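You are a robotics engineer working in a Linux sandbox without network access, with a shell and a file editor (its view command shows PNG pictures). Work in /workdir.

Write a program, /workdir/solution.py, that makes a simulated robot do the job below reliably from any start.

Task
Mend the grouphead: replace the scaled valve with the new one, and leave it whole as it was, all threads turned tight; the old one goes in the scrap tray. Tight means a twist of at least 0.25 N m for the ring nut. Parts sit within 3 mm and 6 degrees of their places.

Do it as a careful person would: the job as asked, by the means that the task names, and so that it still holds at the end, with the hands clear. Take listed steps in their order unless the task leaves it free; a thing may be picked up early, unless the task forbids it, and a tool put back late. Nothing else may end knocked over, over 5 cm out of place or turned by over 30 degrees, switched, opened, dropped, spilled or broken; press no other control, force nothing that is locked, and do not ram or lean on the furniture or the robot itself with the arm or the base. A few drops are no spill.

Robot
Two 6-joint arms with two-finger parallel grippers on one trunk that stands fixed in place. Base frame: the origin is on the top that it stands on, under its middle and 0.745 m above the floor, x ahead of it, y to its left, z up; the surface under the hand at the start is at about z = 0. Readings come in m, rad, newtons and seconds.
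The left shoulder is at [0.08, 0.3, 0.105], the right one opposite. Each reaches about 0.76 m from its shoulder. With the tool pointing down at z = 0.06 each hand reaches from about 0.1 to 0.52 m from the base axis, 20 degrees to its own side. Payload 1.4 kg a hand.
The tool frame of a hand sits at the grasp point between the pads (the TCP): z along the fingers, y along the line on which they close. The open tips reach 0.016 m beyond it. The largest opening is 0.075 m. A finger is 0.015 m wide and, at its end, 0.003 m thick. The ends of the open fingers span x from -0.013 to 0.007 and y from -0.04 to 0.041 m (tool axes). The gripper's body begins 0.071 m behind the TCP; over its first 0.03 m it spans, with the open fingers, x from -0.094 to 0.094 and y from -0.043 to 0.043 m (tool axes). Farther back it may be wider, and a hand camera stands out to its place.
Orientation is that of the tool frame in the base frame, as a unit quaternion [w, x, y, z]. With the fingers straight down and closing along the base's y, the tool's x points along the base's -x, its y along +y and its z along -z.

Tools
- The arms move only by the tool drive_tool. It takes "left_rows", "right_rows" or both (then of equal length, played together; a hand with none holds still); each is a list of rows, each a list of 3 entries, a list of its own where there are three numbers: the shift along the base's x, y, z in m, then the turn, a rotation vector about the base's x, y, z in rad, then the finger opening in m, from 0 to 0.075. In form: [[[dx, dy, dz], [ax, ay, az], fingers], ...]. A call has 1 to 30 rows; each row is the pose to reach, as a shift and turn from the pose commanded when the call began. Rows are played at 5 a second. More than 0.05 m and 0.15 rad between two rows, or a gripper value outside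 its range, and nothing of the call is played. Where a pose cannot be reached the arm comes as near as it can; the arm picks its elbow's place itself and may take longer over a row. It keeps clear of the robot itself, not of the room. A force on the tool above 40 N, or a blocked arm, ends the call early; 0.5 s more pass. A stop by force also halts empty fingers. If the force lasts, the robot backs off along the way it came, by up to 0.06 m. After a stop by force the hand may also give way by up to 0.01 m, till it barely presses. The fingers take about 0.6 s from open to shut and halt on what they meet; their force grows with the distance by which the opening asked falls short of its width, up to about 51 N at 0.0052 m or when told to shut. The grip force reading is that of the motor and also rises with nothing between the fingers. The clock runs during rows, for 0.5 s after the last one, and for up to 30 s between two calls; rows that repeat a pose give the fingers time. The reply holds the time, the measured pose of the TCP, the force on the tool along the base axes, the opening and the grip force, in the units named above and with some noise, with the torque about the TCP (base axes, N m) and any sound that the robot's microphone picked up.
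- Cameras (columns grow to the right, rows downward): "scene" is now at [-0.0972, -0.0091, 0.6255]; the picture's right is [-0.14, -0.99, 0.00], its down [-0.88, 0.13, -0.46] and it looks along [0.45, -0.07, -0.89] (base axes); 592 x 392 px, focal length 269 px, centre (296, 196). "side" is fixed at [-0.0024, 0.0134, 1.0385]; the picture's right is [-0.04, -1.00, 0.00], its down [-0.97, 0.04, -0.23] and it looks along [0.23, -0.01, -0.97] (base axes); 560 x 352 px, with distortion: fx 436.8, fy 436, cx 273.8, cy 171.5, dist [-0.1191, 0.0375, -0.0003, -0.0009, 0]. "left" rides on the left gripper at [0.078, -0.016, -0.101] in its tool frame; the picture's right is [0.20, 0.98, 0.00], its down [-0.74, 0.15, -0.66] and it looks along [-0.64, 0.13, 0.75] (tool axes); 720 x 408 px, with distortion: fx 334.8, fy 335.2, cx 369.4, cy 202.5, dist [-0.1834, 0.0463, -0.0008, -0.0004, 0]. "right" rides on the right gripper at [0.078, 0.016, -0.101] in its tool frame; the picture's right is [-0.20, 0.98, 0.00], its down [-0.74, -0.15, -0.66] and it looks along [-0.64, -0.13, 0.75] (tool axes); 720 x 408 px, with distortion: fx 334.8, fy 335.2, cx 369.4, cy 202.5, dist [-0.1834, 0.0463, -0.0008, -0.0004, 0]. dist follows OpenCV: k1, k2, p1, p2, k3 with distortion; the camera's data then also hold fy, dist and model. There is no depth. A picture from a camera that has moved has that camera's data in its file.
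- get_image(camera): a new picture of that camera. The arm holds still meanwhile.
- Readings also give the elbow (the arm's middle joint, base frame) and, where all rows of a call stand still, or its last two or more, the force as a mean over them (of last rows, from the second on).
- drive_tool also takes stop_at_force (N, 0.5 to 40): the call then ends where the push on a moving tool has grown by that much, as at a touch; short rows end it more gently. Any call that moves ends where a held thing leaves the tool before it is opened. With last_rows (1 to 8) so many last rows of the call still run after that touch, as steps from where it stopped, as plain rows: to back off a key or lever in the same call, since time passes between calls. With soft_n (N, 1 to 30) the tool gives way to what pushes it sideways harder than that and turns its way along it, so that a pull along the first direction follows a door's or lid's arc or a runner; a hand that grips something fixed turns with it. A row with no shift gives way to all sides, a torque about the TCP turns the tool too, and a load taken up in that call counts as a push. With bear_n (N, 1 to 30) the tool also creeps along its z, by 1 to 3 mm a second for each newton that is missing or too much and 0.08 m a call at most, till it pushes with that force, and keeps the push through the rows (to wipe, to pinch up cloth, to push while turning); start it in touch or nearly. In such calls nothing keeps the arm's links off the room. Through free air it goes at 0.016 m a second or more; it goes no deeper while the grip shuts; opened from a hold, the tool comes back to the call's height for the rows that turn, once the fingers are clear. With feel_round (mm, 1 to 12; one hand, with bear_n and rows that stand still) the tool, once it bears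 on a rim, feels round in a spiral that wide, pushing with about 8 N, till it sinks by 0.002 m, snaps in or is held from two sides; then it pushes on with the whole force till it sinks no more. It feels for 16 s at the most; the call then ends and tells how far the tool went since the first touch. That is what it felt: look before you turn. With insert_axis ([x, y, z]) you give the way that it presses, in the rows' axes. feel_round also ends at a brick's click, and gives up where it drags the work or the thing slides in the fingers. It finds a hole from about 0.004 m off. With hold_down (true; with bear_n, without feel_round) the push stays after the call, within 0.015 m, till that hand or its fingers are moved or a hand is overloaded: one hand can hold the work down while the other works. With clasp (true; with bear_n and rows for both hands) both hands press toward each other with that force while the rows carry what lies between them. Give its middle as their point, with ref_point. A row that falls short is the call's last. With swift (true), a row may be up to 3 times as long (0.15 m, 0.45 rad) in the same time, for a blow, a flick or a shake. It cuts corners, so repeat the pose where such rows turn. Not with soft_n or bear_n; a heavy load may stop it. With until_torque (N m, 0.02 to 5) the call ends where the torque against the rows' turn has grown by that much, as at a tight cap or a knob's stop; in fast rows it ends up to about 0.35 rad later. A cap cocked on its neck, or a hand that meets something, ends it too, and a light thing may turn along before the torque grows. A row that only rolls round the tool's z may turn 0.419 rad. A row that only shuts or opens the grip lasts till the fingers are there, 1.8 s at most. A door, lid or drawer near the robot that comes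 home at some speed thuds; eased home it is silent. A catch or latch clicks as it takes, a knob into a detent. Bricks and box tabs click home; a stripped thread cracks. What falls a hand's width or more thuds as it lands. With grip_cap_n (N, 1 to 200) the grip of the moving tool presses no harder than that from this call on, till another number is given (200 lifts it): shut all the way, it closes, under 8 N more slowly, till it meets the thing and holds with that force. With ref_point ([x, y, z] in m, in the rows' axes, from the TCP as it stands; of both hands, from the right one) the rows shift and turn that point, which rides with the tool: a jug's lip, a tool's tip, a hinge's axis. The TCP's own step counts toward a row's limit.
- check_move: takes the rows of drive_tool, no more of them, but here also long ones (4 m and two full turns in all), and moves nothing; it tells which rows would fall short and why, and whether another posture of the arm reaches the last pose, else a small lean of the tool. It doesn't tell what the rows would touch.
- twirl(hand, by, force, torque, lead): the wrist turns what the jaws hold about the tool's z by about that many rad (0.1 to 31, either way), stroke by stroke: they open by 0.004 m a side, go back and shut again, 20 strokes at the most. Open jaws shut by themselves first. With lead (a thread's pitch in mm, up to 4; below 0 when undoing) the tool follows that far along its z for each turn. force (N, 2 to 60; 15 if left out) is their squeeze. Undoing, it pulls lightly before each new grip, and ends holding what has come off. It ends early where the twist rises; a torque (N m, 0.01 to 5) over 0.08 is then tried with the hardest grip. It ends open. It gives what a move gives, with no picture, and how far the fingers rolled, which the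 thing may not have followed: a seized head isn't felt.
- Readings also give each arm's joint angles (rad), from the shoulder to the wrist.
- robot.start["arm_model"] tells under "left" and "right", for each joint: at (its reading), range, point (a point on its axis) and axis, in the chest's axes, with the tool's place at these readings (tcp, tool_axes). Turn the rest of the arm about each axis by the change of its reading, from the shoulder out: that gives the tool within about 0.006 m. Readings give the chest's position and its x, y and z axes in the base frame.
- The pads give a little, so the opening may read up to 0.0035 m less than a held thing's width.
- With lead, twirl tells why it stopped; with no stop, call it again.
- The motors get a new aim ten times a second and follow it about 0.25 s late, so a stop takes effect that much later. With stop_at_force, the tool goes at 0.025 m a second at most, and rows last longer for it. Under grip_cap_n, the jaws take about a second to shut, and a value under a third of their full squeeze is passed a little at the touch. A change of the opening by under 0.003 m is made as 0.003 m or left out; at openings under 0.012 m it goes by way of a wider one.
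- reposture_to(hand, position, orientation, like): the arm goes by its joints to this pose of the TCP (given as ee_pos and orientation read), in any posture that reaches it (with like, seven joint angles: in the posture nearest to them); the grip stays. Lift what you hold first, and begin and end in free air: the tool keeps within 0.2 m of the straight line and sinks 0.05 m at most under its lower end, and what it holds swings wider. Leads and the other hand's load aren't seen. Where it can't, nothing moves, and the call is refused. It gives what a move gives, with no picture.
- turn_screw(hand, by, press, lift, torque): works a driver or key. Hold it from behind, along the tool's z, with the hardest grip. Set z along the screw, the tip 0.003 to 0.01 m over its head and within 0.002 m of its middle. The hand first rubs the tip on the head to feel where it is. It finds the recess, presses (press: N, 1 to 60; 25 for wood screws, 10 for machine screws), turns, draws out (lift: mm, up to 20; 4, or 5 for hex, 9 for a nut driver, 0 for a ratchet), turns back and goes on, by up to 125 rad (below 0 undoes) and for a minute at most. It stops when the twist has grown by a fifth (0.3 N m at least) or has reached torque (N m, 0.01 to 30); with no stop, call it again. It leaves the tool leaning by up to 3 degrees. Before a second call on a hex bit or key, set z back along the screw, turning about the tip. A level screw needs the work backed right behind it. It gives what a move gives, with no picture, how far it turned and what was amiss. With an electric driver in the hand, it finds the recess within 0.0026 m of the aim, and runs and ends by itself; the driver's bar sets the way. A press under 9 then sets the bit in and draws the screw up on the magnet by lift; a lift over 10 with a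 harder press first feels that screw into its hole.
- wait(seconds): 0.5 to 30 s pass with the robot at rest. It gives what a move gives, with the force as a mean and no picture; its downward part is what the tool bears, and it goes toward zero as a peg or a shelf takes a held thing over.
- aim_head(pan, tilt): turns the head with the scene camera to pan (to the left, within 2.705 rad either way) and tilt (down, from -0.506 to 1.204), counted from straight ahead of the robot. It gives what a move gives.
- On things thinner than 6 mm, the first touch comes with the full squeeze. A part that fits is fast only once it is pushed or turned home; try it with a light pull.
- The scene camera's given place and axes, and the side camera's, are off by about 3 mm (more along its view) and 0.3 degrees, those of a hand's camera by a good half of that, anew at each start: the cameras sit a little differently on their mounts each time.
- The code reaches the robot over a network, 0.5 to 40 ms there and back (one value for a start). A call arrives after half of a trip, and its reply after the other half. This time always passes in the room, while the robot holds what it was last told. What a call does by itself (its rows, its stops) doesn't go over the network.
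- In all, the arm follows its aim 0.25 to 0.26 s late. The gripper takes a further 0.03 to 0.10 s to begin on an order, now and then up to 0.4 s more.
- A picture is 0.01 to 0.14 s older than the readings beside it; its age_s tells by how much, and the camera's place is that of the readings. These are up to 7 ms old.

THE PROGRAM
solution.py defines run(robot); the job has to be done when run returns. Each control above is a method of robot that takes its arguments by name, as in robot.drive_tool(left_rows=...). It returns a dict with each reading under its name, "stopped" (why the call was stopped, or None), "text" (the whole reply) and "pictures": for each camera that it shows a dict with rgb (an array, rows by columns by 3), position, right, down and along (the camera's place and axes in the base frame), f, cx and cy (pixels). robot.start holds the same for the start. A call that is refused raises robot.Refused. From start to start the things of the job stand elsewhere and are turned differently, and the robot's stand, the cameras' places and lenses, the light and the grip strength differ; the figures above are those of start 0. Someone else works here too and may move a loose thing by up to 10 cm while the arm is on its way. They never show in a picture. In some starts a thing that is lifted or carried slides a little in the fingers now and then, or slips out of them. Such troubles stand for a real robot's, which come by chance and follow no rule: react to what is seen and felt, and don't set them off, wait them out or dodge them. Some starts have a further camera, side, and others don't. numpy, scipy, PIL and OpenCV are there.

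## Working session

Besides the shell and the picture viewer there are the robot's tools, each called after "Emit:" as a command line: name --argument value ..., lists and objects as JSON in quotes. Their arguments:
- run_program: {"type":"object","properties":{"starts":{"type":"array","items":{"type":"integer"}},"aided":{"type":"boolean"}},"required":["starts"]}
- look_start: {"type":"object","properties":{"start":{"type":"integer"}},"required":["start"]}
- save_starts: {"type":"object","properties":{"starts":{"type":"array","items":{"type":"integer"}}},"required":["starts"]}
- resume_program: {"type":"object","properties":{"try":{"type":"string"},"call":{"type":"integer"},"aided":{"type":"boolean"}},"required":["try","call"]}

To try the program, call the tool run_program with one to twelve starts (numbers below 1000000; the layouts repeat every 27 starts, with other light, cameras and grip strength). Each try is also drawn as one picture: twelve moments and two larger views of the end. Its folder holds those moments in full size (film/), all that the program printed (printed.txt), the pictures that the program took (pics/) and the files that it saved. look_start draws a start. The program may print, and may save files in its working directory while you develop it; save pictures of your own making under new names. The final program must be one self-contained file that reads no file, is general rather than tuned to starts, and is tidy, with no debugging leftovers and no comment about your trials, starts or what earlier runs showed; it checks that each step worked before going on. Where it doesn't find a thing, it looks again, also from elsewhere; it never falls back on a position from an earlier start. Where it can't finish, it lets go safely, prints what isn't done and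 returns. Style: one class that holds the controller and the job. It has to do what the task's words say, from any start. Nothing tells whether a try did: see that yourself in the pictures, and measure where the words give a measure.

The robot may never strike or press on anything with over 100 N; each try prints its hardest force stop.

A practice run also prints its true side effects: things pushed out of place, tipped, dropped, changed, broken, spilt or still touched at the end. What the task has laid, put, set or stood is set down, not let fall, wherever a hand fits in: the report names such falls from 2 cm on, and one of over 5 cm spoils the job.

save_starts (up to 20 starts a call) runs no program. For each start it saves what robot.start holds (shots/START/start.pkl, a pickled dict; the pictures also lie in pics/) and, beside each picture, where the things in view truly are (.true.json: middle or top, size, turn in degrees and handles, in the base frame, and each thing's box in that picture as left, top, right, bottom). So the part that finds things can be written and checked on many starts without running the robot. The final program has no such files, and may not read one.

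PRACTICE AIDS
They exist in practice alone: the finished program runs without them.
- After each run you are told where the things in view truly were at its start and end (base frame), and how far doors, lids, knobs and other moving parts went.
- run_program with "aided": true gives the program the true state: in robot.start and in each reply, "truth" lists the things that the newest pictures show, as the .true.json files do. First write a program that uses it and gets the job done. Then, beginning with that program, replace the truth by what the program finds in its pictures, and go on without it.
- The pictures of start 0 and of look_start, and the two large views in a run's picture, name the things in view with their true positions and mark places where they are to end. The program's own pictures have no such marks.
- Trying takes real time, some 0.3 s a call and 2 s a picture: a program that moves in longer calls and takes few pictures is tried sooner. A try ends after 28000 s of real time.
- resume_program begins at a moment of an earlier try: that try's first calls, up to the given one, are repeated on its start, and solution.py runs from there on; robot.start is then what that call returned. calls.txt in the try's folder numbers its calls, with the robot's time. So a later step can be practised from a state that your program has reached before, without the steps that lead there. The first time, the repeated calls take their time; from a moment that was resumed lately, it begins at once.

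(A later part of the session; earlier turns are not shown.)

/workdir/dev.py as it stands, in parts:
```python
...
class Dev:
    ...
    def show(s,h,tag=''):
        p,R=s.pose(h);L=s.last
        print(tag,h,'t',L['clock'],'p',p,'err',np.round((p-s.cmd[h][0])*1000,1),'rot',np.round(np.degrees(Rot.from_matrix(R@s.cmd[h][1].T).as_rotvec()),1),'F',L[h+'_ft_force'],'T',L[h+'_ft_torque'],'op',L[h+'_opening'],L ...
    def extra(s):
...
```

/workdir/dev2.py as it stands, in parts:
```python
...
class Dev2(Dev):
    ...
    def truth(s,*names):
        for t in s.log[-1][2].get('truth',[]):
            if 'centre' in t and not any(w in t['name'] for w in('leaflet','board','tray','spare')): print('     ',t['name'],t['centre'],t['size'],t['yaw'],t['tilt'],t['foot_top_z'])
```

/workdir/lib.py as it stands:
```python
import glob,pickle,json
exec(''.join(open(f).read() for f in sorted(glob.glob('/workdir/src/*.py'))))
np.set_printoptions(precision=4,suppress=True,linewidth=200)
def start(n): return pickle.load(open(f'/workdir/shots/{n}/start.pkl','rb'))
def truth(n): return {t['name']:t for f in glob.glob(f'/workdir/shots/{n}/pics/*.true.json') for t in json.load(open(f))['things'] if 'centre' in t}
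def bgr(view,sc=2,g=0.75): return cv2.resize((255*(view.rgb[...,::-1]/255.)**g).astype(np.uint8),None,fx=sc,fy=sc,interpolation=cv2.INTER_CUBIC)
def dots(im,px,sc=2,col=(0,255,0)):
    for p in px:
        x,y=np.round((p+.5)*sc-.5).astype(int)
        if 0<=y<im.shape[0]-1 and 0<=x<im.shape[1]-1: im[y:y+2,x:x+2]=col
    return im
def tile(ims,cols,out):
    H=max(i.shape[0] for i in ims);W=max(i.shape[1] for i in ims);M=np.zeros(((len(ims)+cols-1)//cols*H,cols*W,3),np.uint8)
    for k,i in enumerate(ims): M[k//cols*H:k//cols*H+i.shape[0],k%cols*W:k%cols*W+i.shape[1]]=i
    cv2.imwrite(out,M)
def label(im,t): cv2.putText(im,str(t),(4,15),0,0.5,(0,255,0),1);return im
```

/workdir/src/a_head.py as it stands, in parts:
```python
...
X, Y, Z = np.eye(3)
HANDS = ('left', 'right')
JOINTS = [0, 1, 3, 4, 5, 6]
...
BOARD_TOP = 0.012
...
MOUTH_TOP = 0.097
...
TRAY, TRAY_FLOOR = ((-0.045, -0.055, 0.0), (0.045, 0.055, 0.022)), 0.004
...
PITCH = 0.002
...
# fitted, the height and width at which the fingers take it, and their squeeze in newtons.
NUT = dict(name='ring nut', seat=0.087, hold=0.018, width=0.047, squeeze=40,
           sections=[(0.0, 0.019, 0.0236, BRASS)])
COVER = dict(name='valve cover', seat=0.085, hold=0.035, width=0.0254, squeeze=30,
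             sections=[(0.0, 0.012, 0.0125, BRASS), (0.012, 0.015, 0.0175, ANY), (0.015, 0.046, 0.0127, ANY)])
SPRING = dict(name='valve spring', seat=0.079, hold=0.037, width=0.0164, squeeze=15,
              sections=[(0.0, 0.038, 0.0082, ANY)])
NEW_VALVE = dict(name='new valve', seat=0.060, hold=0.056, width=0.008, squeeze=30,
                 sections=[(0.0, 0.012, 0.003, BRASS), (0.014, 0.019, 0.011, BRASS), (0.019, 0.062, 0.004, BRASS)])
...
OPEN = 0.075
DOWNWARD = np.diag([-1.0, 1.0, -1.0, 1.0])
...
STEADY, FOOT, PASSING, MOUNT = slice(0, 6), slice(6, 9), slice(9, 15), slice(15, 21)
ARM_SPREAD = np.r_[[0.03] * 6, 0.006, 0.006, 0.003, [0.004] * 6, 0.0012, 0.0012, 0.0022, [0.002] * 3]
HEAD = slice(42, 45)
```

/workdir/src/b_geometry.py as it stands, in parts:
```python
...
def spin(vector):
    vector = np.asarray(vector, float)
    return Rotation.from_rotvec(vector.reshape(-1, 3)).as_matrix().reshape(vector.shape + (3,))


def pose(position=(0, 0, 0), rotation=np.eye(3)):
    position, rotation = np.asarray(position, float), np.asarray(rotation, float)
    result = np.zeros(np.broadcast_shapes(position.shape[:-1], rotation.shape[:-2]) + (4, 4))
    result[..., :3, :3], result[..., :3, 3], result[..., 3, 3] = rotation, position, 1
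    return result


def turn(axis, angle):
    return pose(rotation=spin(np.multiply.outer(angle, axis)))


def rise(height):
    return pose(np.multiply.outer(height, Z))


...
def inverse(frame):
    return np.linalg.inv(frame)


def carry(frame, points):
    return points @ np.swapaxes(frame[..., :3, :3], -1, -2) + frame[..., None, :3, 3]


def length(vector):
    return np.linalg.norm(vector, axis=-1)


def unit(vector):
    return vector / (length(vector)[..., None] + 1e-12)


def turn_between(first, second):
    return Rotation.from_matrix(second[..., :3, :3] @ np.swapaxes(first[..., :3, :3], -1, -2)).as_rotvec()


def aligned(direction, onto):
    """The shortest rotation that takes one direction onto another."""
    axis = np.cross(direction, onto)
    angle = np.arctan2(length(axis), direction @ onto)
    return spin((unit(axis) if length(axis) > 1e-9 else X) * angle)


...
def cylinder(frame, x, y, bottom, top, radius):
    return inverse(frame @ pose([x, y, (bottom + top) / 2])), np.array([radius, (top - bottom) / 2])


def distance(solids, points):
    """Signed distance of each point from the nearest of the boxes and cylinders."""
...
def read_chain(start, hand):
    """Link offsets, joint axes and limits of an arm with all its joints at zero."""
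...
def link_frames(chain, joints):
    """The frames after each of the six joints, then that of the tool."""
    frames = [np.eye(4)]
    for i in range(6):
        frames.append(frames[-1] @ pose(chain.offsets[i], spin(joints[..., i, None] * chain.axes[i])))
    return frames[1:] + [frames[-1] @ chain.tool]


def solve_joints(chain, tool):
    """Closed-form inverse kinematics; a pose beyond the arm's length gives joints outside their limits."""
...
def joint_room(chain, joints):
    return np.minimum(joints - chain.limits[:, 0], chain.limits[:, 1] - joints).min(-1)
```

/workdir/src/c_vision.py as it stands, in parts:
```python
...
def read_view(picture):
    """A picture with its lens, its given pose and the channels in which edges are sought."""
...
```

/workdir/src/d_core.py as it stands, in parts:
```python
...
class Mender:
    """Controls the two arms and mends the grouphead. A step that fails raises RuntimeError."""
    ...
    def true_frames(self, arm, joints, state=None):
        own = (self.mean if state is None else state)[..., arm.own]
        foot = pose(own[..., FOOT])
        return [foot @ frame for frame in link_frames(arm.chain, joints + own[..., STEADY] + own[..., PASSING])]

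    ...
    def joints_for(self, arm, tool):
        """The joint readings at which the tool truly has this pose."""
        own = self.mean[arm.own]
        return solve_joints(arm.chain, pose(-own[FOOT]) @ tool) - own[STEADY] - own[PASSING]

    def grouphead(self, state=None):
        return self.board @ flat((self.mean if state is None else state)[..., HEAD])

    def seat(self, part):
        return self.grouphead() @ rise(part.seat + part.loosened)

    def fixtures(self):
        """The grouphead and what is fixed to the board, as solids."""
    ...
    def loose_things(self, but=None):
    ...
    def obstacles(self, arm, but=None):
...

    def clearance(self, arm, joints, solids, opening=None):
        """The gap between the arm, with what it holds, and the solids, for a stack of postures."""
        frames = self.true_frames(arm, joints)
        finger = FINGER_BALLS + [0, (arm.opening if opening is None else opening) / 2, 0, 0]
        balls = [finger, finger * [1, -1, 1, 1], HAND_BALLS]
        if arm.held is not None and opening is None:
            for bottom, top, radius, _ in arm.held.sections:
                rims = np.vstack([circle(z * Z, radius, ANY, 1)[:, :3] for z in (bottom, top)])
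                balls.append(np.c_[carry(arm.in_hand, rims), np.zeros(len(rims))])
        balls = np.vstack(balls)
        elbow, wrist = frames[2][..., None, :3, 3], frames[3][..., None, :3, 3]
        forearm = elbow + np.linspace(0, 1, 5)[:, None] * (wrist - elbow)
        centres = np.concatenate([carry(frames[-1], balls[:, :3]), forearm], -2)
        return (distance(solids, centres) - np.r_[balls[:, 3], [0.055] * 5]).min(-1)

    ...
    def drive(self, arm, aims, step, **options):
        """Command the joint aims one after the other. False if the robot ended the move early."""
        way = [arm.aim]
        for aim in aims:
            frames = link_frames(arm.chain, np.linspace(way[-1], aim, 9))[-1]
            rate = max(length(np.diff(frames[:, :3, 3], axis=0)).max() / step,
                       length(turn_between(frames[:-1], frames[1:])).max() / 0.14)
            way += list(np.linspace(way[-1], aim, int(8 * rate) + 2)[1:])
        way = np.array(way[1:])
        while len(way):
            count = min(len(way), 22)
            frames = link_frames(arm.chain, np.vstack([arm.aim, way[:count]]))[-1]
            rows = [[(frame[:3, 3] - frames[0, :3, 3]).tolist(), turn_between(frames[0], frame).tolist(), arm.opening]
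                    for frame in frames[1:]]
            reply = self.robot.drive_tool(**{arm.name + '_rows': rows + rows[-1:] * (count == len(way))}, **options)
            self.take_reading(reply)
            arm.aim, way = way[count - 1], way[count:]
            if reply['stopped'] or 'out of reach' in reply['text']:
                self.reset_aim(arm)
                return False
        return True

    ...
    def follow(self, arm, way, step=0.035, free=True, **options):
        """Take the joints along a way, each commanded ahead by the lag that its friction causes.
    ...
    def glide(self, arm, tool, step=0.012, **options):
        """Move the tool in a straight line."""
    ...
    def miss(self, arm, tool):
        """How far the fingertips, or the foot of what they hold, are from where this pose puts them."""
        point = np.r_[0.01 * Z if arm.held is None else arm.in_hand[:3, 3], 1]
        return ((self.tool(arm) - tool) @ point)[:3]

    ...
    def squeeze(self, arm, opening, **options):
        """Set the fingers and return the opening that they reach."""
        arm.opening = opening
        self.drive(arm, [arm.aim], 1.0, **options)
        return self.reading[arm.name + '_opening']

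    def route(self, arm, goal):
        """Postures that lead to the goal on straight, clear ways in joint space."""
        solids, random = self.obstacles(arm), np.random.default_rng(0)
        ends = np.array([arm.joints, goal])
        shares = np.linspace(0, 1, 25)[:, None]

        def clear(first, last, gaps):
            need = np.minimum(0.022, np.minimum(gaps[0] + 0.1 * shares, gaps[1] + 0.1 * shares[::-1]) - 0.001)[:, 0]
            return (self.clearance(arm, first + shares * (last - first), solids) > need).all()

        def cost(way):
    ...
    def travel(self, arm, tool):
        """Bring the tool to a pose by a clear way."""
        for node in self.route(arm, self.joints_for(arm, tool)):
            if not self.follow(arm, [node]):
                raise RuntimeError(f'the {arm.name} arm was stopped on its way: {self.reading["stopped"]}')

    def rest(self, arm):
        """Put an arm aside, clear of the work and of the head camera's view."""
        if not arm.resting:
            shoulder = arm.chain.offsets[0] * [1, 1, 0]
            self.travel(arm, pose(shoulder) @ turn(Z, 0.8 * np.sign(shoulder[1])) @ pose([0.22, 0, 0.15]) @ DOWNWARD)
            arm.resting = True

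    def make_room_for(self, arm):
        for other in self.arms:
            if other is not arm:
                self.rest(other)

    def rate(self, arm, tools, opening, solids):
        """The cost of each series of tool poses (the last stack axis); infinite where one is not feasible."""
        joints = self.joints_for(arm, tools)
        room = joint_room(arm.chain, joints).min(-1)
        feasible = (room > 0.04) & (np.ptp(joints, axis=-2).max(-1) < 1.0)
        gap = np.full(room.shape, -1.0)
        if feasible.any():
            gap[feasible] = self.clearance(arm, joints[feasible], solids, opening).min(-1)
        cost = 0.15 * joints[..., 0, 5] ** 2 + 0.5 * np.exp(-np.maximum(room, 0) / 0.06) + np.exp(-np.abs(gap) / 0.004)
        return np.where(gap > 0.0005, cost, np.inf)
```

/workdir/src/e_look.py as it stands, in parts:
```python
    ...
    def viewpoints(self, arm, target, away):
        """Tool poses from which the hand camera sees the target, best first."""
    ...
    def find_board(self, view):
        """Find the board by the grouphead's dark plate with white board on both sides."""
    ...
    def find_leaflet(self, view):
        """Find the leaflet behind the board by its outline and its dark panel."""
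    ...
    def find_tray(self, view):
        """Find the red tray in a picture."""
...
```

```bash
cd /workdir; sed -i 's/^LEAFLET_PANEL = .*/LEAFLET_PANEL = (0.0, -0.194, 0.024), (0.0, -0.057, 0.118)/; s/\[0.03\] \* 6, 0.006, 0.006, 0.003/[0.03] * 6, 0.007, 0.007, 0.003/' src/a_head.py
cat > src/g_handle.py <<'E'
    # ---- handling the parts

    def station(self, part, frames=None, cost=0.0):
        """Poses at which a part may be taken or left, by default its seat, with the way up from them."""
        if frames is not None:
            frames = np.reshape(frames, (-1, 4, 4))
            return Record(frames=frames, cost=cost + np.zeros(len(frames)), lift=0.04, seat=False)
        below = [other.seat + other.sections[-1][1] for other in self.parts if other.fitted and other is not part]
        return Record(frames=self.seat(part)[None], cost=np.zeros(1), seat=True,
                      lift=max(below + [MOUTH_TOP]) + 0.008 - part.seat - part.loosened)

    def gape(self, part):
        return min(OPEN, part.width + 0.036)

    def grips(self, part, lean, back):
        """Tool poses all round a part, in its frame, leaning from its axis and set back from it."""
        headings = np.arange(36) * np.pi / 18
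        return rise(part.hold - back) @ turn(Z, headings) @ turn(Y, -lean) @ DOWNWARD @ rise(-back)

    def rate_station(self, arm, part, station, grips, opening, taking):
        """The cost of each grip at each pose of a station, and the tool's poses."""
        tools = station.frames[:, None] @ grips
        series = rise(np.array([0, station.lift])) @ tools[:, :, None]
        solids = self.obstacles(arm, but=part)
        cost = station.cost[:, None] + 0.5 * np.arccos(np.clip(-tools[..., 2, 2], -1, 1)) ** 2
        cost += (30 if taking else 1) * tools[..., 2, 1] ** 2
        for width, poses in ((opening, series), (part.width, series[:, :, :1])):
            worth = cost < 6
            cost[worth] += self.rate(arm, poses[worth], width, solids) / 2
            cost[~worth] = np.inf
        return cost, tools

    def plan(self, part, source, goal):
        """The best arm and grip to take a part from one station to another, or None."""
        upright = source.frames[0, 2, 2] > 0.9
        backs = (0.0,) if upright else (0.003, 0.006, 0.009, 0.012)
        leans = np.arange(0, part.lean + 0.01, 0.08) if upright else np.arange(0.45, 2.1, 0.12)
        best = Record(cost=np.inf, sources=None)
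        sources = np.full(len(source.frames), np.inf)
        for arm, back, lean in product(self.arms, backs, leans):
            grips = self.grips(part, lean, back)
            extra = 60 * back + (0.5 * lean ** 2 if upright else 0)
            if extra > best.cost:
                continue
            taking, takes = self.rate_station(arm, part, source, grips, self.gape(part), True)
            if taking.min() + extra > best.cost and len(sources) == 1 or taking.min() == np.inf:
                continue
            leaving, leaves = self.rate_station(arm, part, goal, grips, min(OPEN, part.width + 0.02), False)
            sources = np.minimum(sources, taking.min(1) + leaving.min() + extra)
            if sources.min() < best.cost:
                take, leave = (np.unravel_index(cost.argmin(), cost.shape) for cost in (taking, leaving))
                best = Record(cost=sources.min(), arm=arm, grip=grips[take[1]], take=takes[take], leave=leaves[leave],
                              goal=goal.frames[leave[0]])
        best.sources = sources
        return best if best.cost < np.inf else None

    def tool_at(self, near, in_hand, frame):
        """The tool pose, turned least from a near one, that has a held part's foot and axis at a pose."""
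        rotation = aligned(near[:3, :3] @ in_hand[:3, 2], frame[:3, 2]) @ near[:3, :3]
        return pose(frame[:3, 3] - rotation @ in_hand[:3, 3], rotation)

    def lower(self, arm, tool, beyond, step):
        """Go down to a pose and a little beyond, until something bears. Returns the height left."""
        height = self.miss(arm, tool)[2]
        while True:
            aim = max(height - step, -beyond)
            whole = self.glide(arm, rise(aim) @ tool, free=False)
            height = self.miss(arm, tool)[2]
            if not whole or height - aim > 0.0022 or aim == -beyond:
                return height

    def holds(self, arm, part):
        return abs(self.reading[arm.name + '_opening'] - part.width) < 0.004

    def let_go(self, arm, opening, lift):
        """Open the fingers and rise clear."""
        tool = self.tool(arm)
        self.squeeze(arm, opening)
        arm.held = None
        self.glide(arm, rise(lift) @ tool)

    def take(self, part, source, plan):
        arm, in_hand = plan.arm, inverse(plan.grip)
        self.make_room_for(arm)
        arm.opening = self.gape(part)
        self.travel(arm, rise(source.lift) @ plan.take)
        self.confirm(part, self.look(arm))
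        frame = self.seat(part) if part.fitted else part.frame
        tool = self.tool_at(plan.take, in_hand, frame)
        self.settle(arm, rise(min(0.025, source.lift)) @ tool, 0.0015)
        self.glide(arm, rise(0.004) @ tool)
        self.settle(arm, tool)
        self.squeeze(arm, 0.0, grip_cap_n=part.squeeze)
        if not self.holds(arm, part):
            self.let_go(arm, self.gape(part), source.lift)
            raise RuntimeError(f'the fingers missed the {part.name}')
        tool = self.tool(arm)
        in_hand = inverse(tool) @ frame
        axis = unit(in_hand[:3, 2] * [1, 0, 1])
        arm.held, arm.in_hand = part, pose(in_hand[:3, 3] * [1, 0, 1], aligned(Z, axis))
        self.glide(arm, rise(source.lift) @ tool, free=False)
        part.fitted, part.frame = False, None

    def leave(self, part, goal, plan):
        arm = plan.arm
        self.travel(arm, rise(goal.lift) @ plan.leave)
        self.measure_held(arm, self.look(arm))
        frame = self.seat(part) if goal.seat else plan.goal
        tool = self.tool_at(plan.leave, arm.in_hand, frame)
        if goal.seat:
            self.settle(arm, rise(goal.lift - 0.003) @ tool)
        else:
            self.settle(arm, rise(0.008) @ tool, 0.002)
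        left = self.lower(arm, tool, 0.003, 0.006)
        part.frame = self.tool(arm) @ arm.in_hand
        part.fitted = goal.seat
        self.let_go(arm, min(OPEN, part.width + 0.02), goal.lift)
        return left

    def transfer(self, part, goal):
        source = self.station(part, None if part.fitted else part.frame)
        plan = self.plan(part, source, goal)
        if plan is None:
            raise RuntimeError(f'no arm can move the {part.name}')
        self.take(part, source, plan)
        return self.leave(part, goal, plan)

    def free_spots(self, part):
        """Places on the board where a part can stand well clear of everything."""
        grid = np.array(list(product(np.arange(-0.095, 0.07, 0.04), np.arange(-0.2, 0.21, 0.04), [BOARD_TOP])))
        spots = carry(self.board, grid)
        gap = distance(self.fixtures() + self.loose_things(but=part), spots + 0.01 * Z)
        return self.station(part, pose(spots[gap > 0.04]), 2 * np.exp(-(gap[gap > 0.04] - 0.04) / 0.015))

    def lying(self, part, middle, heading, tilt):
        """The pose of a part tilted from upright, with its middle over a point and resting at that level."""
        frame = turn(Z, heading) @ turn(Y, tilt) @ rise(-part.sections[-1][1] / 2)
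        lowest = min(frame[2, 3] + z * np.cos(tilt) - radius * abs(np.sin(tilt))
                     for bottom, top, radius, _ in part.sections for z in (bottom, top))
        return pose(middle - lowest * Z) @ frame

    def tray_spots(self, part):
        """Poses in which a part lies in the middle of the tray, or nearly lies."""
        middle = carry(self.tray, TRAY_FLOOR * Z[None])[0]
        ways = np.array(list(product(np.arange(12) * np.pi / 6, (0.8, 1.05, 1.3))))
        return self.station(part, [self.lying(part, middle, *way) for way in ways], 2 * (1.3 - ways[:, 1]))

E
cat > src/h_job.py <<'E'
    # ---- the ring nut

    def plan_strokes(self):
        """The arm and the tool poses round the nut, relative to its seat, that give the longest strokes."""
        options, headings = [], np.arange(-np.pi, np.pi, 0.1)
        for arm, lean in product(self.arms, np.arange(0, 0.45, 0.07)):
            away = self.seat(self.nut)[:3, 3] - arm.chain.offsets[0]
            grips = turn(Z, np.arctan2(away[1], away[0]) + headings) @ rise(self.nut.hold) @ turn(Y, -lean) @ DOWNWARD
            tools = pose(self.grouphead()[:3, 3]) @ rise(self.nut.seat + np.array([0, 0.012])) @ grips[:, None]
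            cost = self.rate(arm, tools, OPEN, self.obstacles(arm, but=self.nut))
            fine = (cost < np.inf) & (np.abs(self.joints_for(arm, tools)[:, 0, 5]) < 1.75)
            for run in np.split(np.arange(len(fine)), np.flatnonzero(~fine)):
                run = run[fine[run]]
                if len(run) > 8:
                    options.append((len(run) * 0.1 - 6 * lean, arm, grips[run]))
        if not options:
            raise RuntimeError('no arm can turn the ring nut')
        return max(options, key=lambda option: option[0])[1:]

    def on_nut(self, grips):
        return pose(self.seat(self.nut)[:3, 3]) @ grips

    def reach_nut(self, arm, grips):
        """Bring the open fingers down round the nut, at the middle of the stroke."""
        self.make_room_for(arm)
        arm.opening, middle = OPEN, grips[len(grips) // 2]
        for height in (0.04, 0.03, 0.02):
            if joint_room(arm.chain, self.joints_for(arm, rise(height) @ self.on_nut(middle))) > 0.03:
                break
        self.travel(arm, rise(height) @ self.on_nut(middle))
        self.look(arm)
        self.glide(arm, self.on_nut(middle))

    def regrip_nut(self, arm, grips):
        """Swing the open fingers round to the first of the grips and shut them on the nut."""
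        now = length(turn_between(grips, self.tool(arm))).argmin()
        self.follow(arm, self.joints_for(arm, self.on_nut(grips[now::-1])))
        self.look(arm)
        self.settle(arm, self.on_nut(grips[0]), 0.0007)
        self.squeeze(arm, 0.0, grip_cap_n=self.nut.squeeze)
        if not self.holds(arm, self.nut):
            raise RuntimeError('the fingers missed the ring nut')

    def stroke(self, arm, angle, sink=0.0, pace=0.1, **options):
        """Turn the held nut along its thread. Returns the angle by which the hand has turned."""
        first, axis = self.tool(arm), pose(self.seat(self.nut)[:3, 3])
        angles = np.linspace(0, angle, int(abs(angle) / pace) + 2)[1:]
        tools = rise(angles * PITCH / (2 * np.pi) - sink) @ axis @ turn(Z, angles) @ inverse(axis) @ first
        self.follow(arm, self.joints_for(arm, tools), free=False, **options)
        turned = (turn_between(first, self.tool(arm))[2] - angle / 2 + np.pi) % (2 * np.pi) - np.pi + angle / 2
        self.nut.loosened += turned * PITCH / (2 * np.pi)
        self.cov[HEAD, HEAD] += np.diag([0.001, 0.001, 0.02]) ** 2
        return turned

    def rises(self, arm):
        """Try the held nut with a light pull."""
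        tool = self.tool(arm)
        self.glide(arm, rise(0.006) @ tool, free=False)
        risen = self.miss(arm, tool)[2]
        self.glide(arm, tool, free=False)
        return risen > 0.0035

    def unscrew(self):
        arm, grips = self.plan_strokes()
        self.reach_nut(arm, grips)
        for _ in range(25):
            self.regrip_nut(arm, grips)
            self.stroke(arm, 0.1 * (len(grips) - 1))
            free = self.nut.loosened > 2.5 * PITCH and self.rises(arm)
            self.squeeze(arm, OPEN)
            if free:
                self.nut.loosened = min(self.nut.loosened, 3.2 * PITCH)
                return
        raise RuntimeError('the ring nut does not come off')

    # ---- the job

    def survey(self):
        """Find the things from above, and learn each arm's errors from a few looks at the grouphead."""
        view = read_view(self.robot.start['pictures']['scene'])
        self.board = self.find_board(view)
        self.leaflet = self.find_leaflet(view)
        self.tray = self.find_tray(view)
        self.find(self.new_valve)
        for arm in sorted(self.arms, key=lambda arm: -length(arm.chain.offsets[0] - self.board[:3, 3])):
            self.make_room_for(arm)
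            taken = []
            for away in (0.3, 0.25):
                tools = self.viewpoints(arm, carry(self.board, 0.11 * Z[None])[0], away)
                tools = [t for t in tools if all(length(turn_between(t, other)) > 0.8 for other in taken)]
                if tools:
                    self.travel(arm, tools[0])
                    self.look(arm)
                    taken.append(tools[0])

E
sed -i "s/squeeze=40,/squeeze=40, lean=0.5,/; s/width=0.0254, squeeze=30,/width=0.0254, squeeze=30, lean=0.8,/; s/squeeze=15,/squeeze=15, lean=0.8,/; s/width=0.008, squeeze=30,/width=0.008, squeeze=30, lean=1.1,/" src/a_head.py
cat > harness.py <<'E'
from lib import *
import time,copy
def tframe(t):
    return t
class Tap:
    """logs all calls"""
    def __init__(s,robot):
        s.r=robot;s.start=robot.start;s.Refused=robot.Refused;s.log=[('start',{},robot.start)];s.truth={};s.note(robot.start);s.n=0
    def note(s,r):
        for t in r.get('truth',[]) or []:
            if 'centre' in t: s.truth[t['name']]=t
    def __getattr__(s,name):
        def f(**k):
            r=getattr(s.r,name)(**k);s.log.append((name,k,r));s.note(r);s.n+=1
            if r['stopped'] or 'out of reach' in r['text']: print('   !!',s.n,name,r['stopped'],[l for l in r['text'].split('\n') if 'reach' in l])
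            return r
        return f
def mm(v): return np.round(np.asarray(v)*1000,1)
class Dbg(Mender):
    views=None
    def look(s,arm):
        before=s.tool(arm);v=super().look(arm);after=s.tool(arm);f=v.fit
        print(f'  look {s.robot.n} {arm.name} ok={v.tracked} found',f.found,f.share.round(2),'jump',mm(after[:3,3]-before[:3,3]),np.degrees(turn_between(before,after)).round(1),'head',mm(s.mean[HEAD]))
        s.keep('look%03d'%s.robot.n,arm=arm.name);return v
    def keep(s,name,**k):
        d={a:b for a,b in vars(s).items() if a!='robot'};d['n']=s.robot.n;d.update(k)
        pickle.dump(d,open(name+'.pkl','wb'))
    def load(s,f):
        d=pickle.load(open(f,'rb'));vars(s).update(d);s.robot.n=d['n']
    def plan(s,part,source,goal):
        t=time.time();p=super().plan(part,source,goal)
        if p: print(f' plan {part.name}: {p.arm.name} cost {p.cost:.2f} lean {np.degrees(np.arccos(-p.grip[2,2])):.0f} roll',[round(s.joints_for(p.arm,T)[5],2) for T in(p.take,p.leave)],'goal',p.goal[:3,3],f'{time.time()-t:.1f}s')
        else: print(' plan',part.name,'none')
        return p
    def settle(s,arm,tool,within=0.0005):
        n=s.robot.n;super().settle(arm,tool,within);print(f'  settle {s.robot.n} n={s.robot.n-n} miss',mm(s.miss(arm,tool)))
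    def lower(s,arm,tool,beyond,step):
        n=s.robot.n;r=super().lower(arm,tool,beyond,step);print(f'  lower {s.robot.n} n={s.robot.n-n} miss',mm(s.miss(arm,tool)),'F',s.reading[arm.name+'_ft_force']);return r
    def stroke(s,arm,angle,*a,**k):
        z=s.tool(arm)[2,3];r=super().stroke(arm,angle,*a,**k);R=s.reading
        print(f'  stroke {s.robot.n} {angle:.2f} turned {r:.2f} loos {s.nut.loosened*1000:.2f} dz {(s.tool(arm)[2,3]-z)*1000:.1f} F',R[arm.name+'_ft_force'],'T',R[arm.name+'_ft_torque'],'lag6',round((arm.aim-arm.joints)[5],3));return r
    def rises(s,arm):
        r=super().rises(arm);print('  rises',r);return r
    def world(s,p):
        b=s.robot.truth['white parts board']['centre'];return carry(s.board,(np.array(p)-[b[0]+0.015,b[1],0])[None])[0]
    def tell(s,*parts):
        for p in parts:
            t=s.robot.truth.get(p.name)
            if t: print('   truth',p.name,mm(s.world(t['centre'])-s.board[:3,3]),'tilt',t['tilt'],'z',t['foot_top_z'])
class Aided(Dbg):
    def find(s,part):
        t=s.robot.truth[part.name];part.frame=pose(s.world(t['centre'])-Z*part.sections[-1][1]/2)
    def confirm(s,part,view):
        if not part.fitted:
            old=part.frame;s.find(part);print('   confirm',part.name,mm(old[:3,3]-part.frame[:3,3]))
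    def measure_held(s,arm,view):
        part=arm.held;t=s.robot.truth[part.name];c=(s.tool(arm)@arm.in_hand@rise(part.sections[-1][1]/2))[:3,3]
        print('   held',part.name,'belief-truth',mm(c-s.world(t['centre'])),'tilt',t['tilt'],'in hand',mm(arm.in_hand[:3,3]))
def guard(tap,f):
    import traceback
    try: f()
    except Exception: traceback.print_exc()
    print('calls',tap.n);pickle.dump(tap.log,open('log.pkl','wb'))
E
cat > solution.py <<'E'
import sys;sys.path.insert(0,'/workdir')
from harness import *
def run(robot):
    tap=Tap(robot);m=Aided(tap)
    def job():
        m.survey();m.unscrew()
        for p in(m.nut,m.cover,m.spring):
            m.transfer(p,m.free_spots(p));m.keep('after_'+p.name.split()[-1])
        m.transfer(m.old_valve,m.tray_spots(m.old_valve));m.keep('after_old')
        for p in(m.new_valve,m.spring,m.cover,m.nut):
            m.transfer(p,m.station(p));m.keep('fitted_'+p.name.split()[-1]);m.look(m.arms[0]);m.tell(p)
    guard(tap,job)
E
cat > t.py <<'E'
from harness import *
# dry run with an ideal robot, no pictures
class Fake:
    Refused=KeyError
    def __init__(s,n):
        s.start=start(n);s.start['truth']=list(truth(n).values());s.r=dict(s.start,stopped=None,text='');s.ch={h:read_chain(s.start,h) for h in HANDS}
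        s.T={h:link_frames(s.ch[h],np.array(s.start[h+'_joint angles'])[JOINTS])[-1] for h in HANDS};s.w=0.047
    def drive_tool(s,**k):
        for h in HANDS:
            if h+'_rows' in k:
                R=k[h+'_rows'];P=np.array([[0,0,0]]+[r[0] for r in R]);assert length(np.diff(P,axis=0)).max()<0.05
                d,w,o=R[-1];T=s.T[h]=pose(s.T[h][:3,3]+d,spin(w)@s.T[h][:3,:3]);q=solve_joints(s.ch[h],T);q=q-np.clip(q-np.array(s.r[h+'_joint angles'])[JOINTS],-.009,.009)
                s.r=dict(s.r);s.r[h+'_joint angles']=list(np.insert(q,2,0));s.r[h+'_ee_pos']=link_frames(s.ch[h],q)[-1][:3,3];s.r[h+'_opening']=o
        return s.r
class Dry(Aided):
    def look(s,arm): return None
    def holds(s,a,p): return True
    def measure_held(s,a,v): pass
    def settle(s,*a): Mender.settle(s,*a)
    def lower(s,*a): return Mender.lower(s,*a)
    def stroke(s,*a): return Mender.stroke(s,*a)
import sys
for n in map(int,sys.argv[1:]):
    tap=Tap(Fake(n));m=Dry(tap);t0=time.time();print('== start',n)
    try:
        m.survey();a,g=m.plan_strokes();print(' strokes',a.name,len(g),np.degrees(np.arccos(-g[0,2,2])).round());m.unscrew()
        for p in(m.nut,m.cover,m.spring): m.transfer(p,m.free_spots(p))
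        m.transfer(m.old_valve,m.tray_spots(m.old_valve))
        for p in(m.new_valve,m.spring,m.cover,m.nut): m.transfer(p,m.station(p))
    except RuntimeError as e: print('FAIL',e)
    print('calls',tap.n,time.time()-t0)
E
python t.py 0 10
```

```text
== start 0
 strokes left 38 nan
  rises True
 plan ring nut: left cost 0.71 lean 5 roll [np.float64(-0.08), np.float64(-0.01)] goal [0.2101 0.3276 0.012 ] 0.5s
FAIL no clear way for the left arm
calls 43 4.3608434200286865
== start 10
 strokes left 36 4.0
  rises True
 plan ring nut: left cost 0.84 lean 9 roll [np.float64(0.05), np.float64(-0.01)] goal [0.2564 0.2301 0.012 ] 0.2s
FAIL no clear way for the left arm
calls 40 4.753925085067749/workdir/t.py:26: RuntimeWarning: invalid value encountered in arccos
  m.survey();a,g=m.plan_strokes();print(' strokes',a.name,len(g),np.degrees(np.arccos(-g[0,2,2])).round());m.unscrew()
```

```bash
cd /workdir; python - <<'E'
import re
def sub(f,a,b):
    s=open(f).read();assert s.count(a)==1,(f,a,s.count(a));open(f,'w').write(s.replace(a,b))
sub('src/d_core.py','''            need = np.minimum(0.022, np.minimum(gaps[0] + 0.1 * shares, gaps[1] + 0.1 * shares[::-1]) - 0.001)[:, 0]
            return (self.clearance(arm, first + shares * (last - first), solids) > need).all()
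''','''            way = first + shares * (last - first)
            tips = self.true_frames(arm, way)[-1][:, :3, 3]
            grown = [gap + 0.3 * np.maximum(length(tips - tip) - 0.03, 0) for gap, tip in zip(gaps, tips[[0, -1]])]
            return (self.clearance(arm, way, solids) > np.minimum(np.minimum(*grown) - 0.002, 0.022)).all()
''')
sub('src/h_job.py','''                self.nut.loosened = min(self.nut.loosened, 3.2 * PITCH)
                return
''','''                self.nut.loosened = min(self.nut.loosened, 3.2 * PITCH)
                self.leave_nut(arm, grips)
                return
''')
sub('src/h_job.py','''    def reach_nut(self, arm, grips):
        """Bring the open fingers down round the nut, at the middle of the stroke."""
        self.make_room_for(arm)
        arm.opening, middle = OPEN, grips[len(grips) // 2]
        for height in (0.04, 0.03, 0.02):
            if joint_room(arm.chain, self.joints_for(arm, rise(height) @ self.on_nut(middle))) > 0.03:
                break
        self.travel(arm, rise(height) @ self.on_nut(middle))
        self.look(arm)
        self.glide(arm, self.on_nut(middle))

    def regrip_nut(self, arm, grips):
        """Swing the open fingers round to the first of the grips and shut them on the nut."""
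        now = length(turn_between(grips, self.tool(arm))).argmin()
        self.follow(arm, self.joints_for(arm, self.on_nut(grips[now::-1])))
''','''    def over_nut(self, arm, grips):
        """A tool pose clear above the nut, at the middle of the stroke, leaning as little as the reach allows."""
        tools = rise(0.045) @ self.on_nut(grips[len(grips) // 2]) @ turn(Y, np.arange(0, 0.8, 0.05))
        return tools[np.argmax(joint_room(arm.chain, self.joints_for(arm, tools)) > 0.04)]

    def swing(self, arm, grips, index):
        """Swing the open fingers round the nut to one of the grips."""
        now = length(turn_between(grips, self.tool(arm))).argmin()
        way = np.linspace(now, index, abs(index - now) + 1).round().astype(int)
        self.follow(arm, self.joints_for(arm, self.on_nut(grips[way])))

    def reach_nut(self, arm, grips):
        self.make_room_for(arm)
        arm.opening = OPEN
        self.travel(arm, self.over_nut(arm, grips))
        self.look(arm)
        self.glide(arm, self.on_nut(grips[len(grips) // 2]))

    def leave_nut(self, arm, grips):
        self.swing(arm, grips, len(grips) // 2)
        self.glide(arm, self.over_nut(arm, grips))

    def regrip_nut(self, arm, grips):
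        """Shut the fingers on the nut at the first of the grips."""
        self.swing(arm, grips, 0)
''')
sub('harness.py',"np.arccos(-p.grip[2,2])","np.arccos(np.clip(-p.grip[2,2],-1,1))")
sub('harness.py',"[round(s.joints_for(p.arm,T)[5],2) for T in(p.take,p.leave)]","np.round([s.joints_for(p.arm,T)[5] for T in(p.take,p.leave)],2)")
sub('t.py',"np.arccos(-g[0,2,2])","np.arccos(min(1,-g[0,2,2]))")
E
cat > ed.py <<'E'
def sub(f,a,b):
    s=open(f).read();assert s.count(a)==1,(f,a[:60],s.count(a));open(f,'w').write(s.replace(a,b))
def method(f,name,new):
    """replace a whole method/function by name"""
    import re
    s=open(f).read();m=re.search(r'^( *)def '+name+r'\(',s,re.M);assert m,name;ind=m.group(1)
    e=re.search(r'^ {0,%d}\S'%len(ind),s[m.end():][1:],re.M)
    end=len(s) if not e else m.end()+1+e.start()
    gap='\n\n' if not ind else '\n'
    open(f,'w').write(s[:m.start()]+(new.strip('\n')+'\n'+gap if new.strip() else '')+s[end:])
E
cp t.py dry.py; python dry.py 0 10 23 1
```

```text
== start 0
 strokes left 38 0.0
  rises True
 plan ring nut: left cost 0.71 lean 5 roll [-0.08 -0.01] goal [0.2101 0.3276 0.012 ] 0.5s
 plan valve cover: left cost 0.45 lean 9 roll [-0.08  0.07] goal [0.3301 0.3276 0.012 ] 0.4s
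 plan valve spring: left cost 0.89 lean 9 roll [-0.08  0.05] goal [0.2901 0.2476 0.012 ] 0.3s
 plan scaled valve: right cost 1.56 lean 41 roll [-0.15 -0.68] goal [ 0.2505 -0.0626  0.0186] 1.2s
 plan new valve: right cost 0.75 lean 23 roll [0.04 0.  ] goal [0.3051 0.1276 0.06  ] 0.4s
   confirm new valve [0. 0. 0.]
 plan valve spring: right cost 1.64 lean 46 roll [0.58 0.  ] goal [0.3051 0.1276 0.079 ] 0.1sTraceback (most recent call last):
  File "/workdir/dry.py", line 29, in <module>
    for p in(m.new_valve,m.spring,m.cover,m.nut): m.transfer(p,m.station(p))
                                                  ~~~~~~~~~~^^^^^^^^^^^^^^^^
  File "<string>", line 992, in transfer
  File "<string>", line 954, in take
  File "/workdir/harness.py", line 55, in confirm
    old=part.frame;s.find(part);print('   confirm',part.name,mm(old[:3,3]-part.frame[:3,3]))
                   ~~~~~~^^^^^^
  File "/workdir/harness.py", line 52, in find
    t=s.robot.truth[part.name];part.frame=pose(s.world(t['centre'])-Z*part.sections[-1][1]/2)
      ~~~~~~~~~~~~~^^^^^^^^^^^
KeyError: 'valve spring'
```

```bash
cd /workdir; python - <<'E'
from ed import *
method('src/d_core.py','obstacles','''
    def obstacles(self, but=None):
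        """The table, the head's post and all that stands on the table, as solids."""
        solids = [box(np.eye(4), (-2, -2, -1), (2, 2, 0)), cylinder(np.eye(4), 0, 0, 0, 0.7, 0.06)]
        if self.board is not None:
            solids += [box(self.board, *BOARD)] + self.fixtures() + self.loose_things(but)
        if self.leaflet is not None:
            solids.append(box(self.leaflet @ turn(Y, LEAFLET_LEAN), (-0.005, -0.215, 0), (0.03, 0.215, 0.3)))
        return solids

    def other(self, arm):
        return self.arms[arm is self.arms[0]]

    def arm_solids(self, arm):
        frames = self.true_frames(arm, arm.joints)
        solids = [box(frames[-1], (-0.10, -0.07, -0.22), (0.12, 0.07, 0.02))]
        for first, last in zip(frames[1:3], frames[2:4]):
            link = last[:3, 3] - first[:3, 3]
            solids.append(cylinder(pose(first[:3, 3], aligned(Z, link)), 0, 0, -0.05, length(link) + 0.05, 0.06))
        return solids
''')
method('src/d_core.py','make_room_for','')
sub('src/d_core.py','solids, random = self.obstacles(arm), np','solids, random = self.obstacles() + self.arm_solids(self.other(arm)), np')
import glob
for f in glob.glob('src/*.py'):
    s=open(f).read().replace('self.obstacles(arm, but','self.obstacles(but').replace('self.obstacles(arm)','self.obstacles()').replace('self.make_room_for(arm)','self.rest(self.other(arm))');open(f,'w').write(s)
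sub('dry.py',"    def holds(","    def confirm(s,a,v): pass\n    def holds(")
E
python dry.py 0 10 23 1 3 13 18
```

```text
Traceback (most recent call last):
  File "/workdir/dry.py", line 1, in <module>
    from harness import *
  File "/workdir/harness.py", line 1, in <module>
    from lib import *
  File "/workdir/lib.py", line 2, in <module>
    exec(''.join(open(f).read() for f in sorted(glob.glob('/workdir/src/*.py'))))
    ~~~~^^^^^^^^^^^^^^^^^^^^^^^^^^^^^^^^^^^^^^^^^^^^^^^^^^^^^^^^^^^^^^^^^^^^^^^^^
  File "<string>", line 535
    elf, arm, but=None):
                      ^
SyntaxError: unmatched ')'
```

```bash
cd /workdir; python - <<'E'
import re
s=open('ed.py').read()
s=s.replace("e=re.search(r'^ {0,%d}\\S'%len(ind),s[m.end():][1:],re.M)","e=re.search(r'\\n {0,%d}\\S'%len(ind),s[m.end():])").replace("m.end()+1+e.start()","m.end()+1+e.start()")
open('ed.py','w').write(s)
s=open('src/d_core.py').read()
a=s.index('elf, arm, but=None):\n        solids = [box');b=s.index('    def clearance')
s=s[:a]+s[b:]
a=s.index('\nelf, arm):\n')+1;b=s.index('    def rate(')
s=s[:a]+s[b:]
open('src/d_core.py','w').write(s)
E
cat > build.py <<'E'
import glob
open('/workdir/built.py','w').write(''.join(open(f).read() for f in sorted(glob.glob('/workdir/src/*.py'))))
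E
python - <<'E'
s=open('/workdir/lib.py').read().split('\n')
s[1]="_src=''.join(open(f).read() for f in sorted(glob.glob('/workdir/src/*.py')));import linecache;linecache.cache['built']=(len(_src),None,_src.splitlines(True),'built');exec(compile(_src,'built','exec'))"
open('/workdir/lib.py','w').write('\n'.join(s))
E
python dry.py 0 10 23 1 3 13 18
```

```text
== start 0
 strokes left 38 0.0
  rises True
 plan ring nut: left cost 0.71 lean 5 roll [-0.08 -0.01] goal [0.2101 0.3276 0.012 ] 0.5s
 plan valve cover: left cost 0.45 lean 9 roll [-0.08  0.07] goal [0.3301 0.3276 0.012 ] 0.4s
 plan valve spring: left cost 0.89 lean 9 roll [-0.08  0.05] goal [0.2901 0.2476 0.012 ] 0.3s
 plan scaled valve: right cost 1.56 lean 41 roll [ 0.   -0.68] goal [ 0.2505 -0.0626  0.0186] 1.1s
 plan new valve: left cost 0.53 lean 9 roll [-0.05 -0.08] goal [0.3051 0.1276 0.06  ] 0.4s
 plan valve spring: left cost 0.51 lean 5 roll [ 0.04 -0.08] goal [0.3051 0.1276 0.079 ] 0.3s
 plan valve cover: left cost 0.36 lean 5 roll [ 0.07 -0.08] goal [0.3051 0.1276 0.085 ] 0.3s
 plan ring nut none
FAIL no arm can move the ring nut
calls 163 10.244956970214844
== start 10
 strokes left 36 4.0
  rises True
FAIL the left arm does not reach
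calls 41 2.7611608505249023
== start 23
 strokes right 36 4.0
  rises True
FAIL the right arm does not reach
calls 41 3.226557493209839
== start 1
 strokes left 38 0.0
  rises True
 plan ring nut: left cost 0.71 lean 5 roll [ 0.04 -0.06] goal [0.2487 0.3828 0.012 ] 0.2s
 plan valve cover: left cost 0.46 lean 9 roll [0.04 0.08] goal [0.3687 0.3827 0.012 ] 0.2s
 plan valve spring: left cost 0.89 lean 9 roll [ 0.04 -0.01] goal [0.3286 0.3027 0.012 ] 0.2s
 plan scaled valve: left cost 1.58 lean 41 roll [ 0.04 -0.75] goal [0.2876 0.0404 0.0186] 0.9s
 plan new valve: left cost 0.57 lean 14 roll [-0.07  0.04] goal [0.3435 0.1827 0.06  ] 0.4s
 plan valve spring: left cost 0.51 lean 5 roll [-0.01  0.04] goal [0.3435 0.1827 0.079 ] 0.2s
 plan valve cover: left cost 0.36 lean 9 roll [-0.08  0.04] goal [0.3435 0.1827 0.085 ] 0.2s
 plan ring nut none
FAIL no arm can move the ring nut
calls 161 7.205384969711304
== start 3
 strokes left 38 0.0
  rises True
 plan ring nut: left cost 0.73 lean 5 roll [ 0.05 -0.  ] goal [0.2071 0.2746 0.012 ] 0.3s
 plan valve cover: left cost 0.46 lean 9 roll [ 0.05 -0.07] goal [0.3271 0.2741 0.012 ] 0.2s
 plan valve spring: left cost 0.89 lean 9 roll [ 0.05 -0.01] goal [0.2467 0.1945 0.012 ] 0.3s
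 plan scaled valve: right cost 1.54 lean 46 roll [-0.04 -0.49] goal [ 0.2316 -0.118   0.0186] 0.8s
 plan new valve: left cost 0.52 lean 5 roll [0.19 0.05] goal [0.3012 0.0742 0.06  ] 0.3s
 plan valve spring: left cost 0.52 lean 9 roll [-0.01  0.05] goal [0.3012 0.0742 0.079 ] 0.3s
 plan valve cover: left cost 0.37 lean 9 roll [-0.07  0.05] goal [0.3012 0.0742 0.085 ] 0.3s
 plan ring nut none
FAIL no arm can move the ring nut
calls 162 7.4152843952178955
== start 13
 strokes left 38 0.0
  rises True
 plan ring nut: left cost 0.75 lean 5 roll [0.   0.03] goal [0.2606 0.3272 0.012 ] 0.4s
 plan valve cover: left cost 0.47 lean 9 roll [ 0.   -0.08] goal [0.3806 0.3269 0.012 ] 0.2s
 plan valve spring: left cost 0.90 lean 9 roll [0.   0.01] goal [0.3405 0.247  0.012 ] 0.3s
 plan scaled valve: right cost 1.59 lean 41 roll [-0.07 -0.81] goal [ 0.3003 -0.0622  0.0186] 0.8s
 plan new valve: left cost 0.55 lean 14 roll [0.04 0.  ] goal [0.3553 0.127  0.06  ] 0.2s
 plan valve spring: left cost 0.53 lean 9 roll [0.01 0.  ] goal [0.3553 0.127  0.079 ] 0.2s
 plan valve cover: left cost 0.37 lean 9 roll [-0.08  0.  ] goal [0.3553 0.127  0.085 ] 0.2s
 plan ring nut none
FAIL no arm can move the ring nut
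calls 162 8.353256225585938
== start 18
 strokes left 38 0.0
  rises True
 plan ring nut: left cost 0.73 lean 5 roll [ 0.05 -0.02] goal [0.204  0.2772 0.012 ] 0.4s
 plan valve cover: left cost 0.46 lean 9 roll [0.05 0.08] goal [0.324  0.2774 0.012 ] 0.4s
 plan valve spring: left cost 0.90 lean 9 roll [ 0.05 -0.01] goal [0.2441 0.1973 0.012 ] 0.5s
 plan scaled valve: right cost 1.56 lean 41 roll [-0.04  0.43] goal [ 0.2268 -0.0841  0.0186] 1.2s
 plan new valve: right cost 0.63 lean 18 roll [ 0.   -0.04] goal [0.2993 0.0774 0.06  ] 0.4s
 plan valve spring: left cost 0.52 lean 9 roll [-0.01  0.05] goal [0.2993 0.0774 0.079 ] 0.3s
 plan valve cover: left cost 0.37 lean 9 roll [0.08 0.05] goal [0.2993 0.0774 0.085 ] 0.2s
 plan ring nut none
FAIL no arm can move the ring nut
calls 163 9.554904699325562
```

```bash
cd /workdir; python - <<'E'
from ed import *
sub('src/h_job.py','turn(Y, np.arange(0, 0.8, 0.05))','turn(Y, -np.arange(0, 0.8, 0.05))')
sub('src/a_head.py','hold=0.018','hold=0.020')
sub('src/g_handle.py','''        part.frame = self.tool(arm) @ arm.in_hand
''','''        part.frame = pose(self.miss(arm, tool) * [1, 1, 0]) @ frame
''')
E
python dry.py 10 23 | cut -c1-120
```

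```text
== start 10
 strokes left 36 4.0
  rises True
 plan ring nut: left cost 0.61 lean 14 roll [ 0.05 -0.01] goal [0.2564 0.2301 0.012 ] 0.4s
 plan valve cover: left cost 0.51 lean 14 roll [0.05 0.04] goal [0.3764 0.2306 0.012 ] 0.2s
 plan valve spring: left cost 0.96 lean 14 roll [ 0.05 -0.03] goal [0.3367 0.1504 0.012 ] 0.4s
 plan scaled valve: right cost 1.56 lean 46 roll [-0.03 -0.68] goal [ 0.2848 -0.1628  0.0186] 0.9s
 plan new valve: left cost 0.63 lean 18 roll [0.05 0.05] goal [0.3522 0.0305 0.06  ] 0.4s
 plan valve spring: left cost 0.59 lean 14 roll [-0.03  0.05] goal [0.3522 0.0305 0.079 ] 0.3s
 plan valve cover: left cost 0.42 lean 14 roll [0.04 0.05] goal [0.3522 0.0305 0.085 ] 0.3s
 plan ring nut: left cost 0.61 lean 14 roll [-0.01  0.05] goal [0.3522 0.0305 0.0926] 0.2s
calls 180 10.165855884552002
== start 23
 strokes right 36 4.0
  rises True
 plan ring nut: right cost 0.64 lean 14 roll [ 0.06 -0.07] goal [0.2555 0.1336 0.012 ] 0.4s
 plan valve cover: left cost 0.58 lean 18 roll [-0.03  0.03] goal [0.3755 0.1735 0.012 ] 0.3s
 plan valve spring: right cost 0.96 lean 14 roll [ 0.06 -0.08] goal [0.3354 0.0936 0.012 ] 0.3s
 plan scaled valve: right cost 1.56 lean 46 roll [ 0.05 -0.41] goal [ 0.2688 -0.2173  0.0186] 1.1s
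 plan new valve: right cost 0.55 lean 14 roll [0.06 0.06] goal [ 0.3503 -0.0265  0.06  ] 0.3s
 plan valve spring: right cost 0.59 lean 14 roll [-0.08  0.06] goal [ 0.3503 -0.0265  0.079 ] 0.4s
 plan valve cover: left cost 0.48 lean 18 roll [ 0.03 -0.03] goal [ 0.3503 -0.0265  0.085 ] 0.3s
 plan ring nut: right cost 0.61 lean 14 roll [-0.07  0.06] goal [ 0.3503 -0.0265  0.0926] 0.3s
calls 184 11.422849893569946
```

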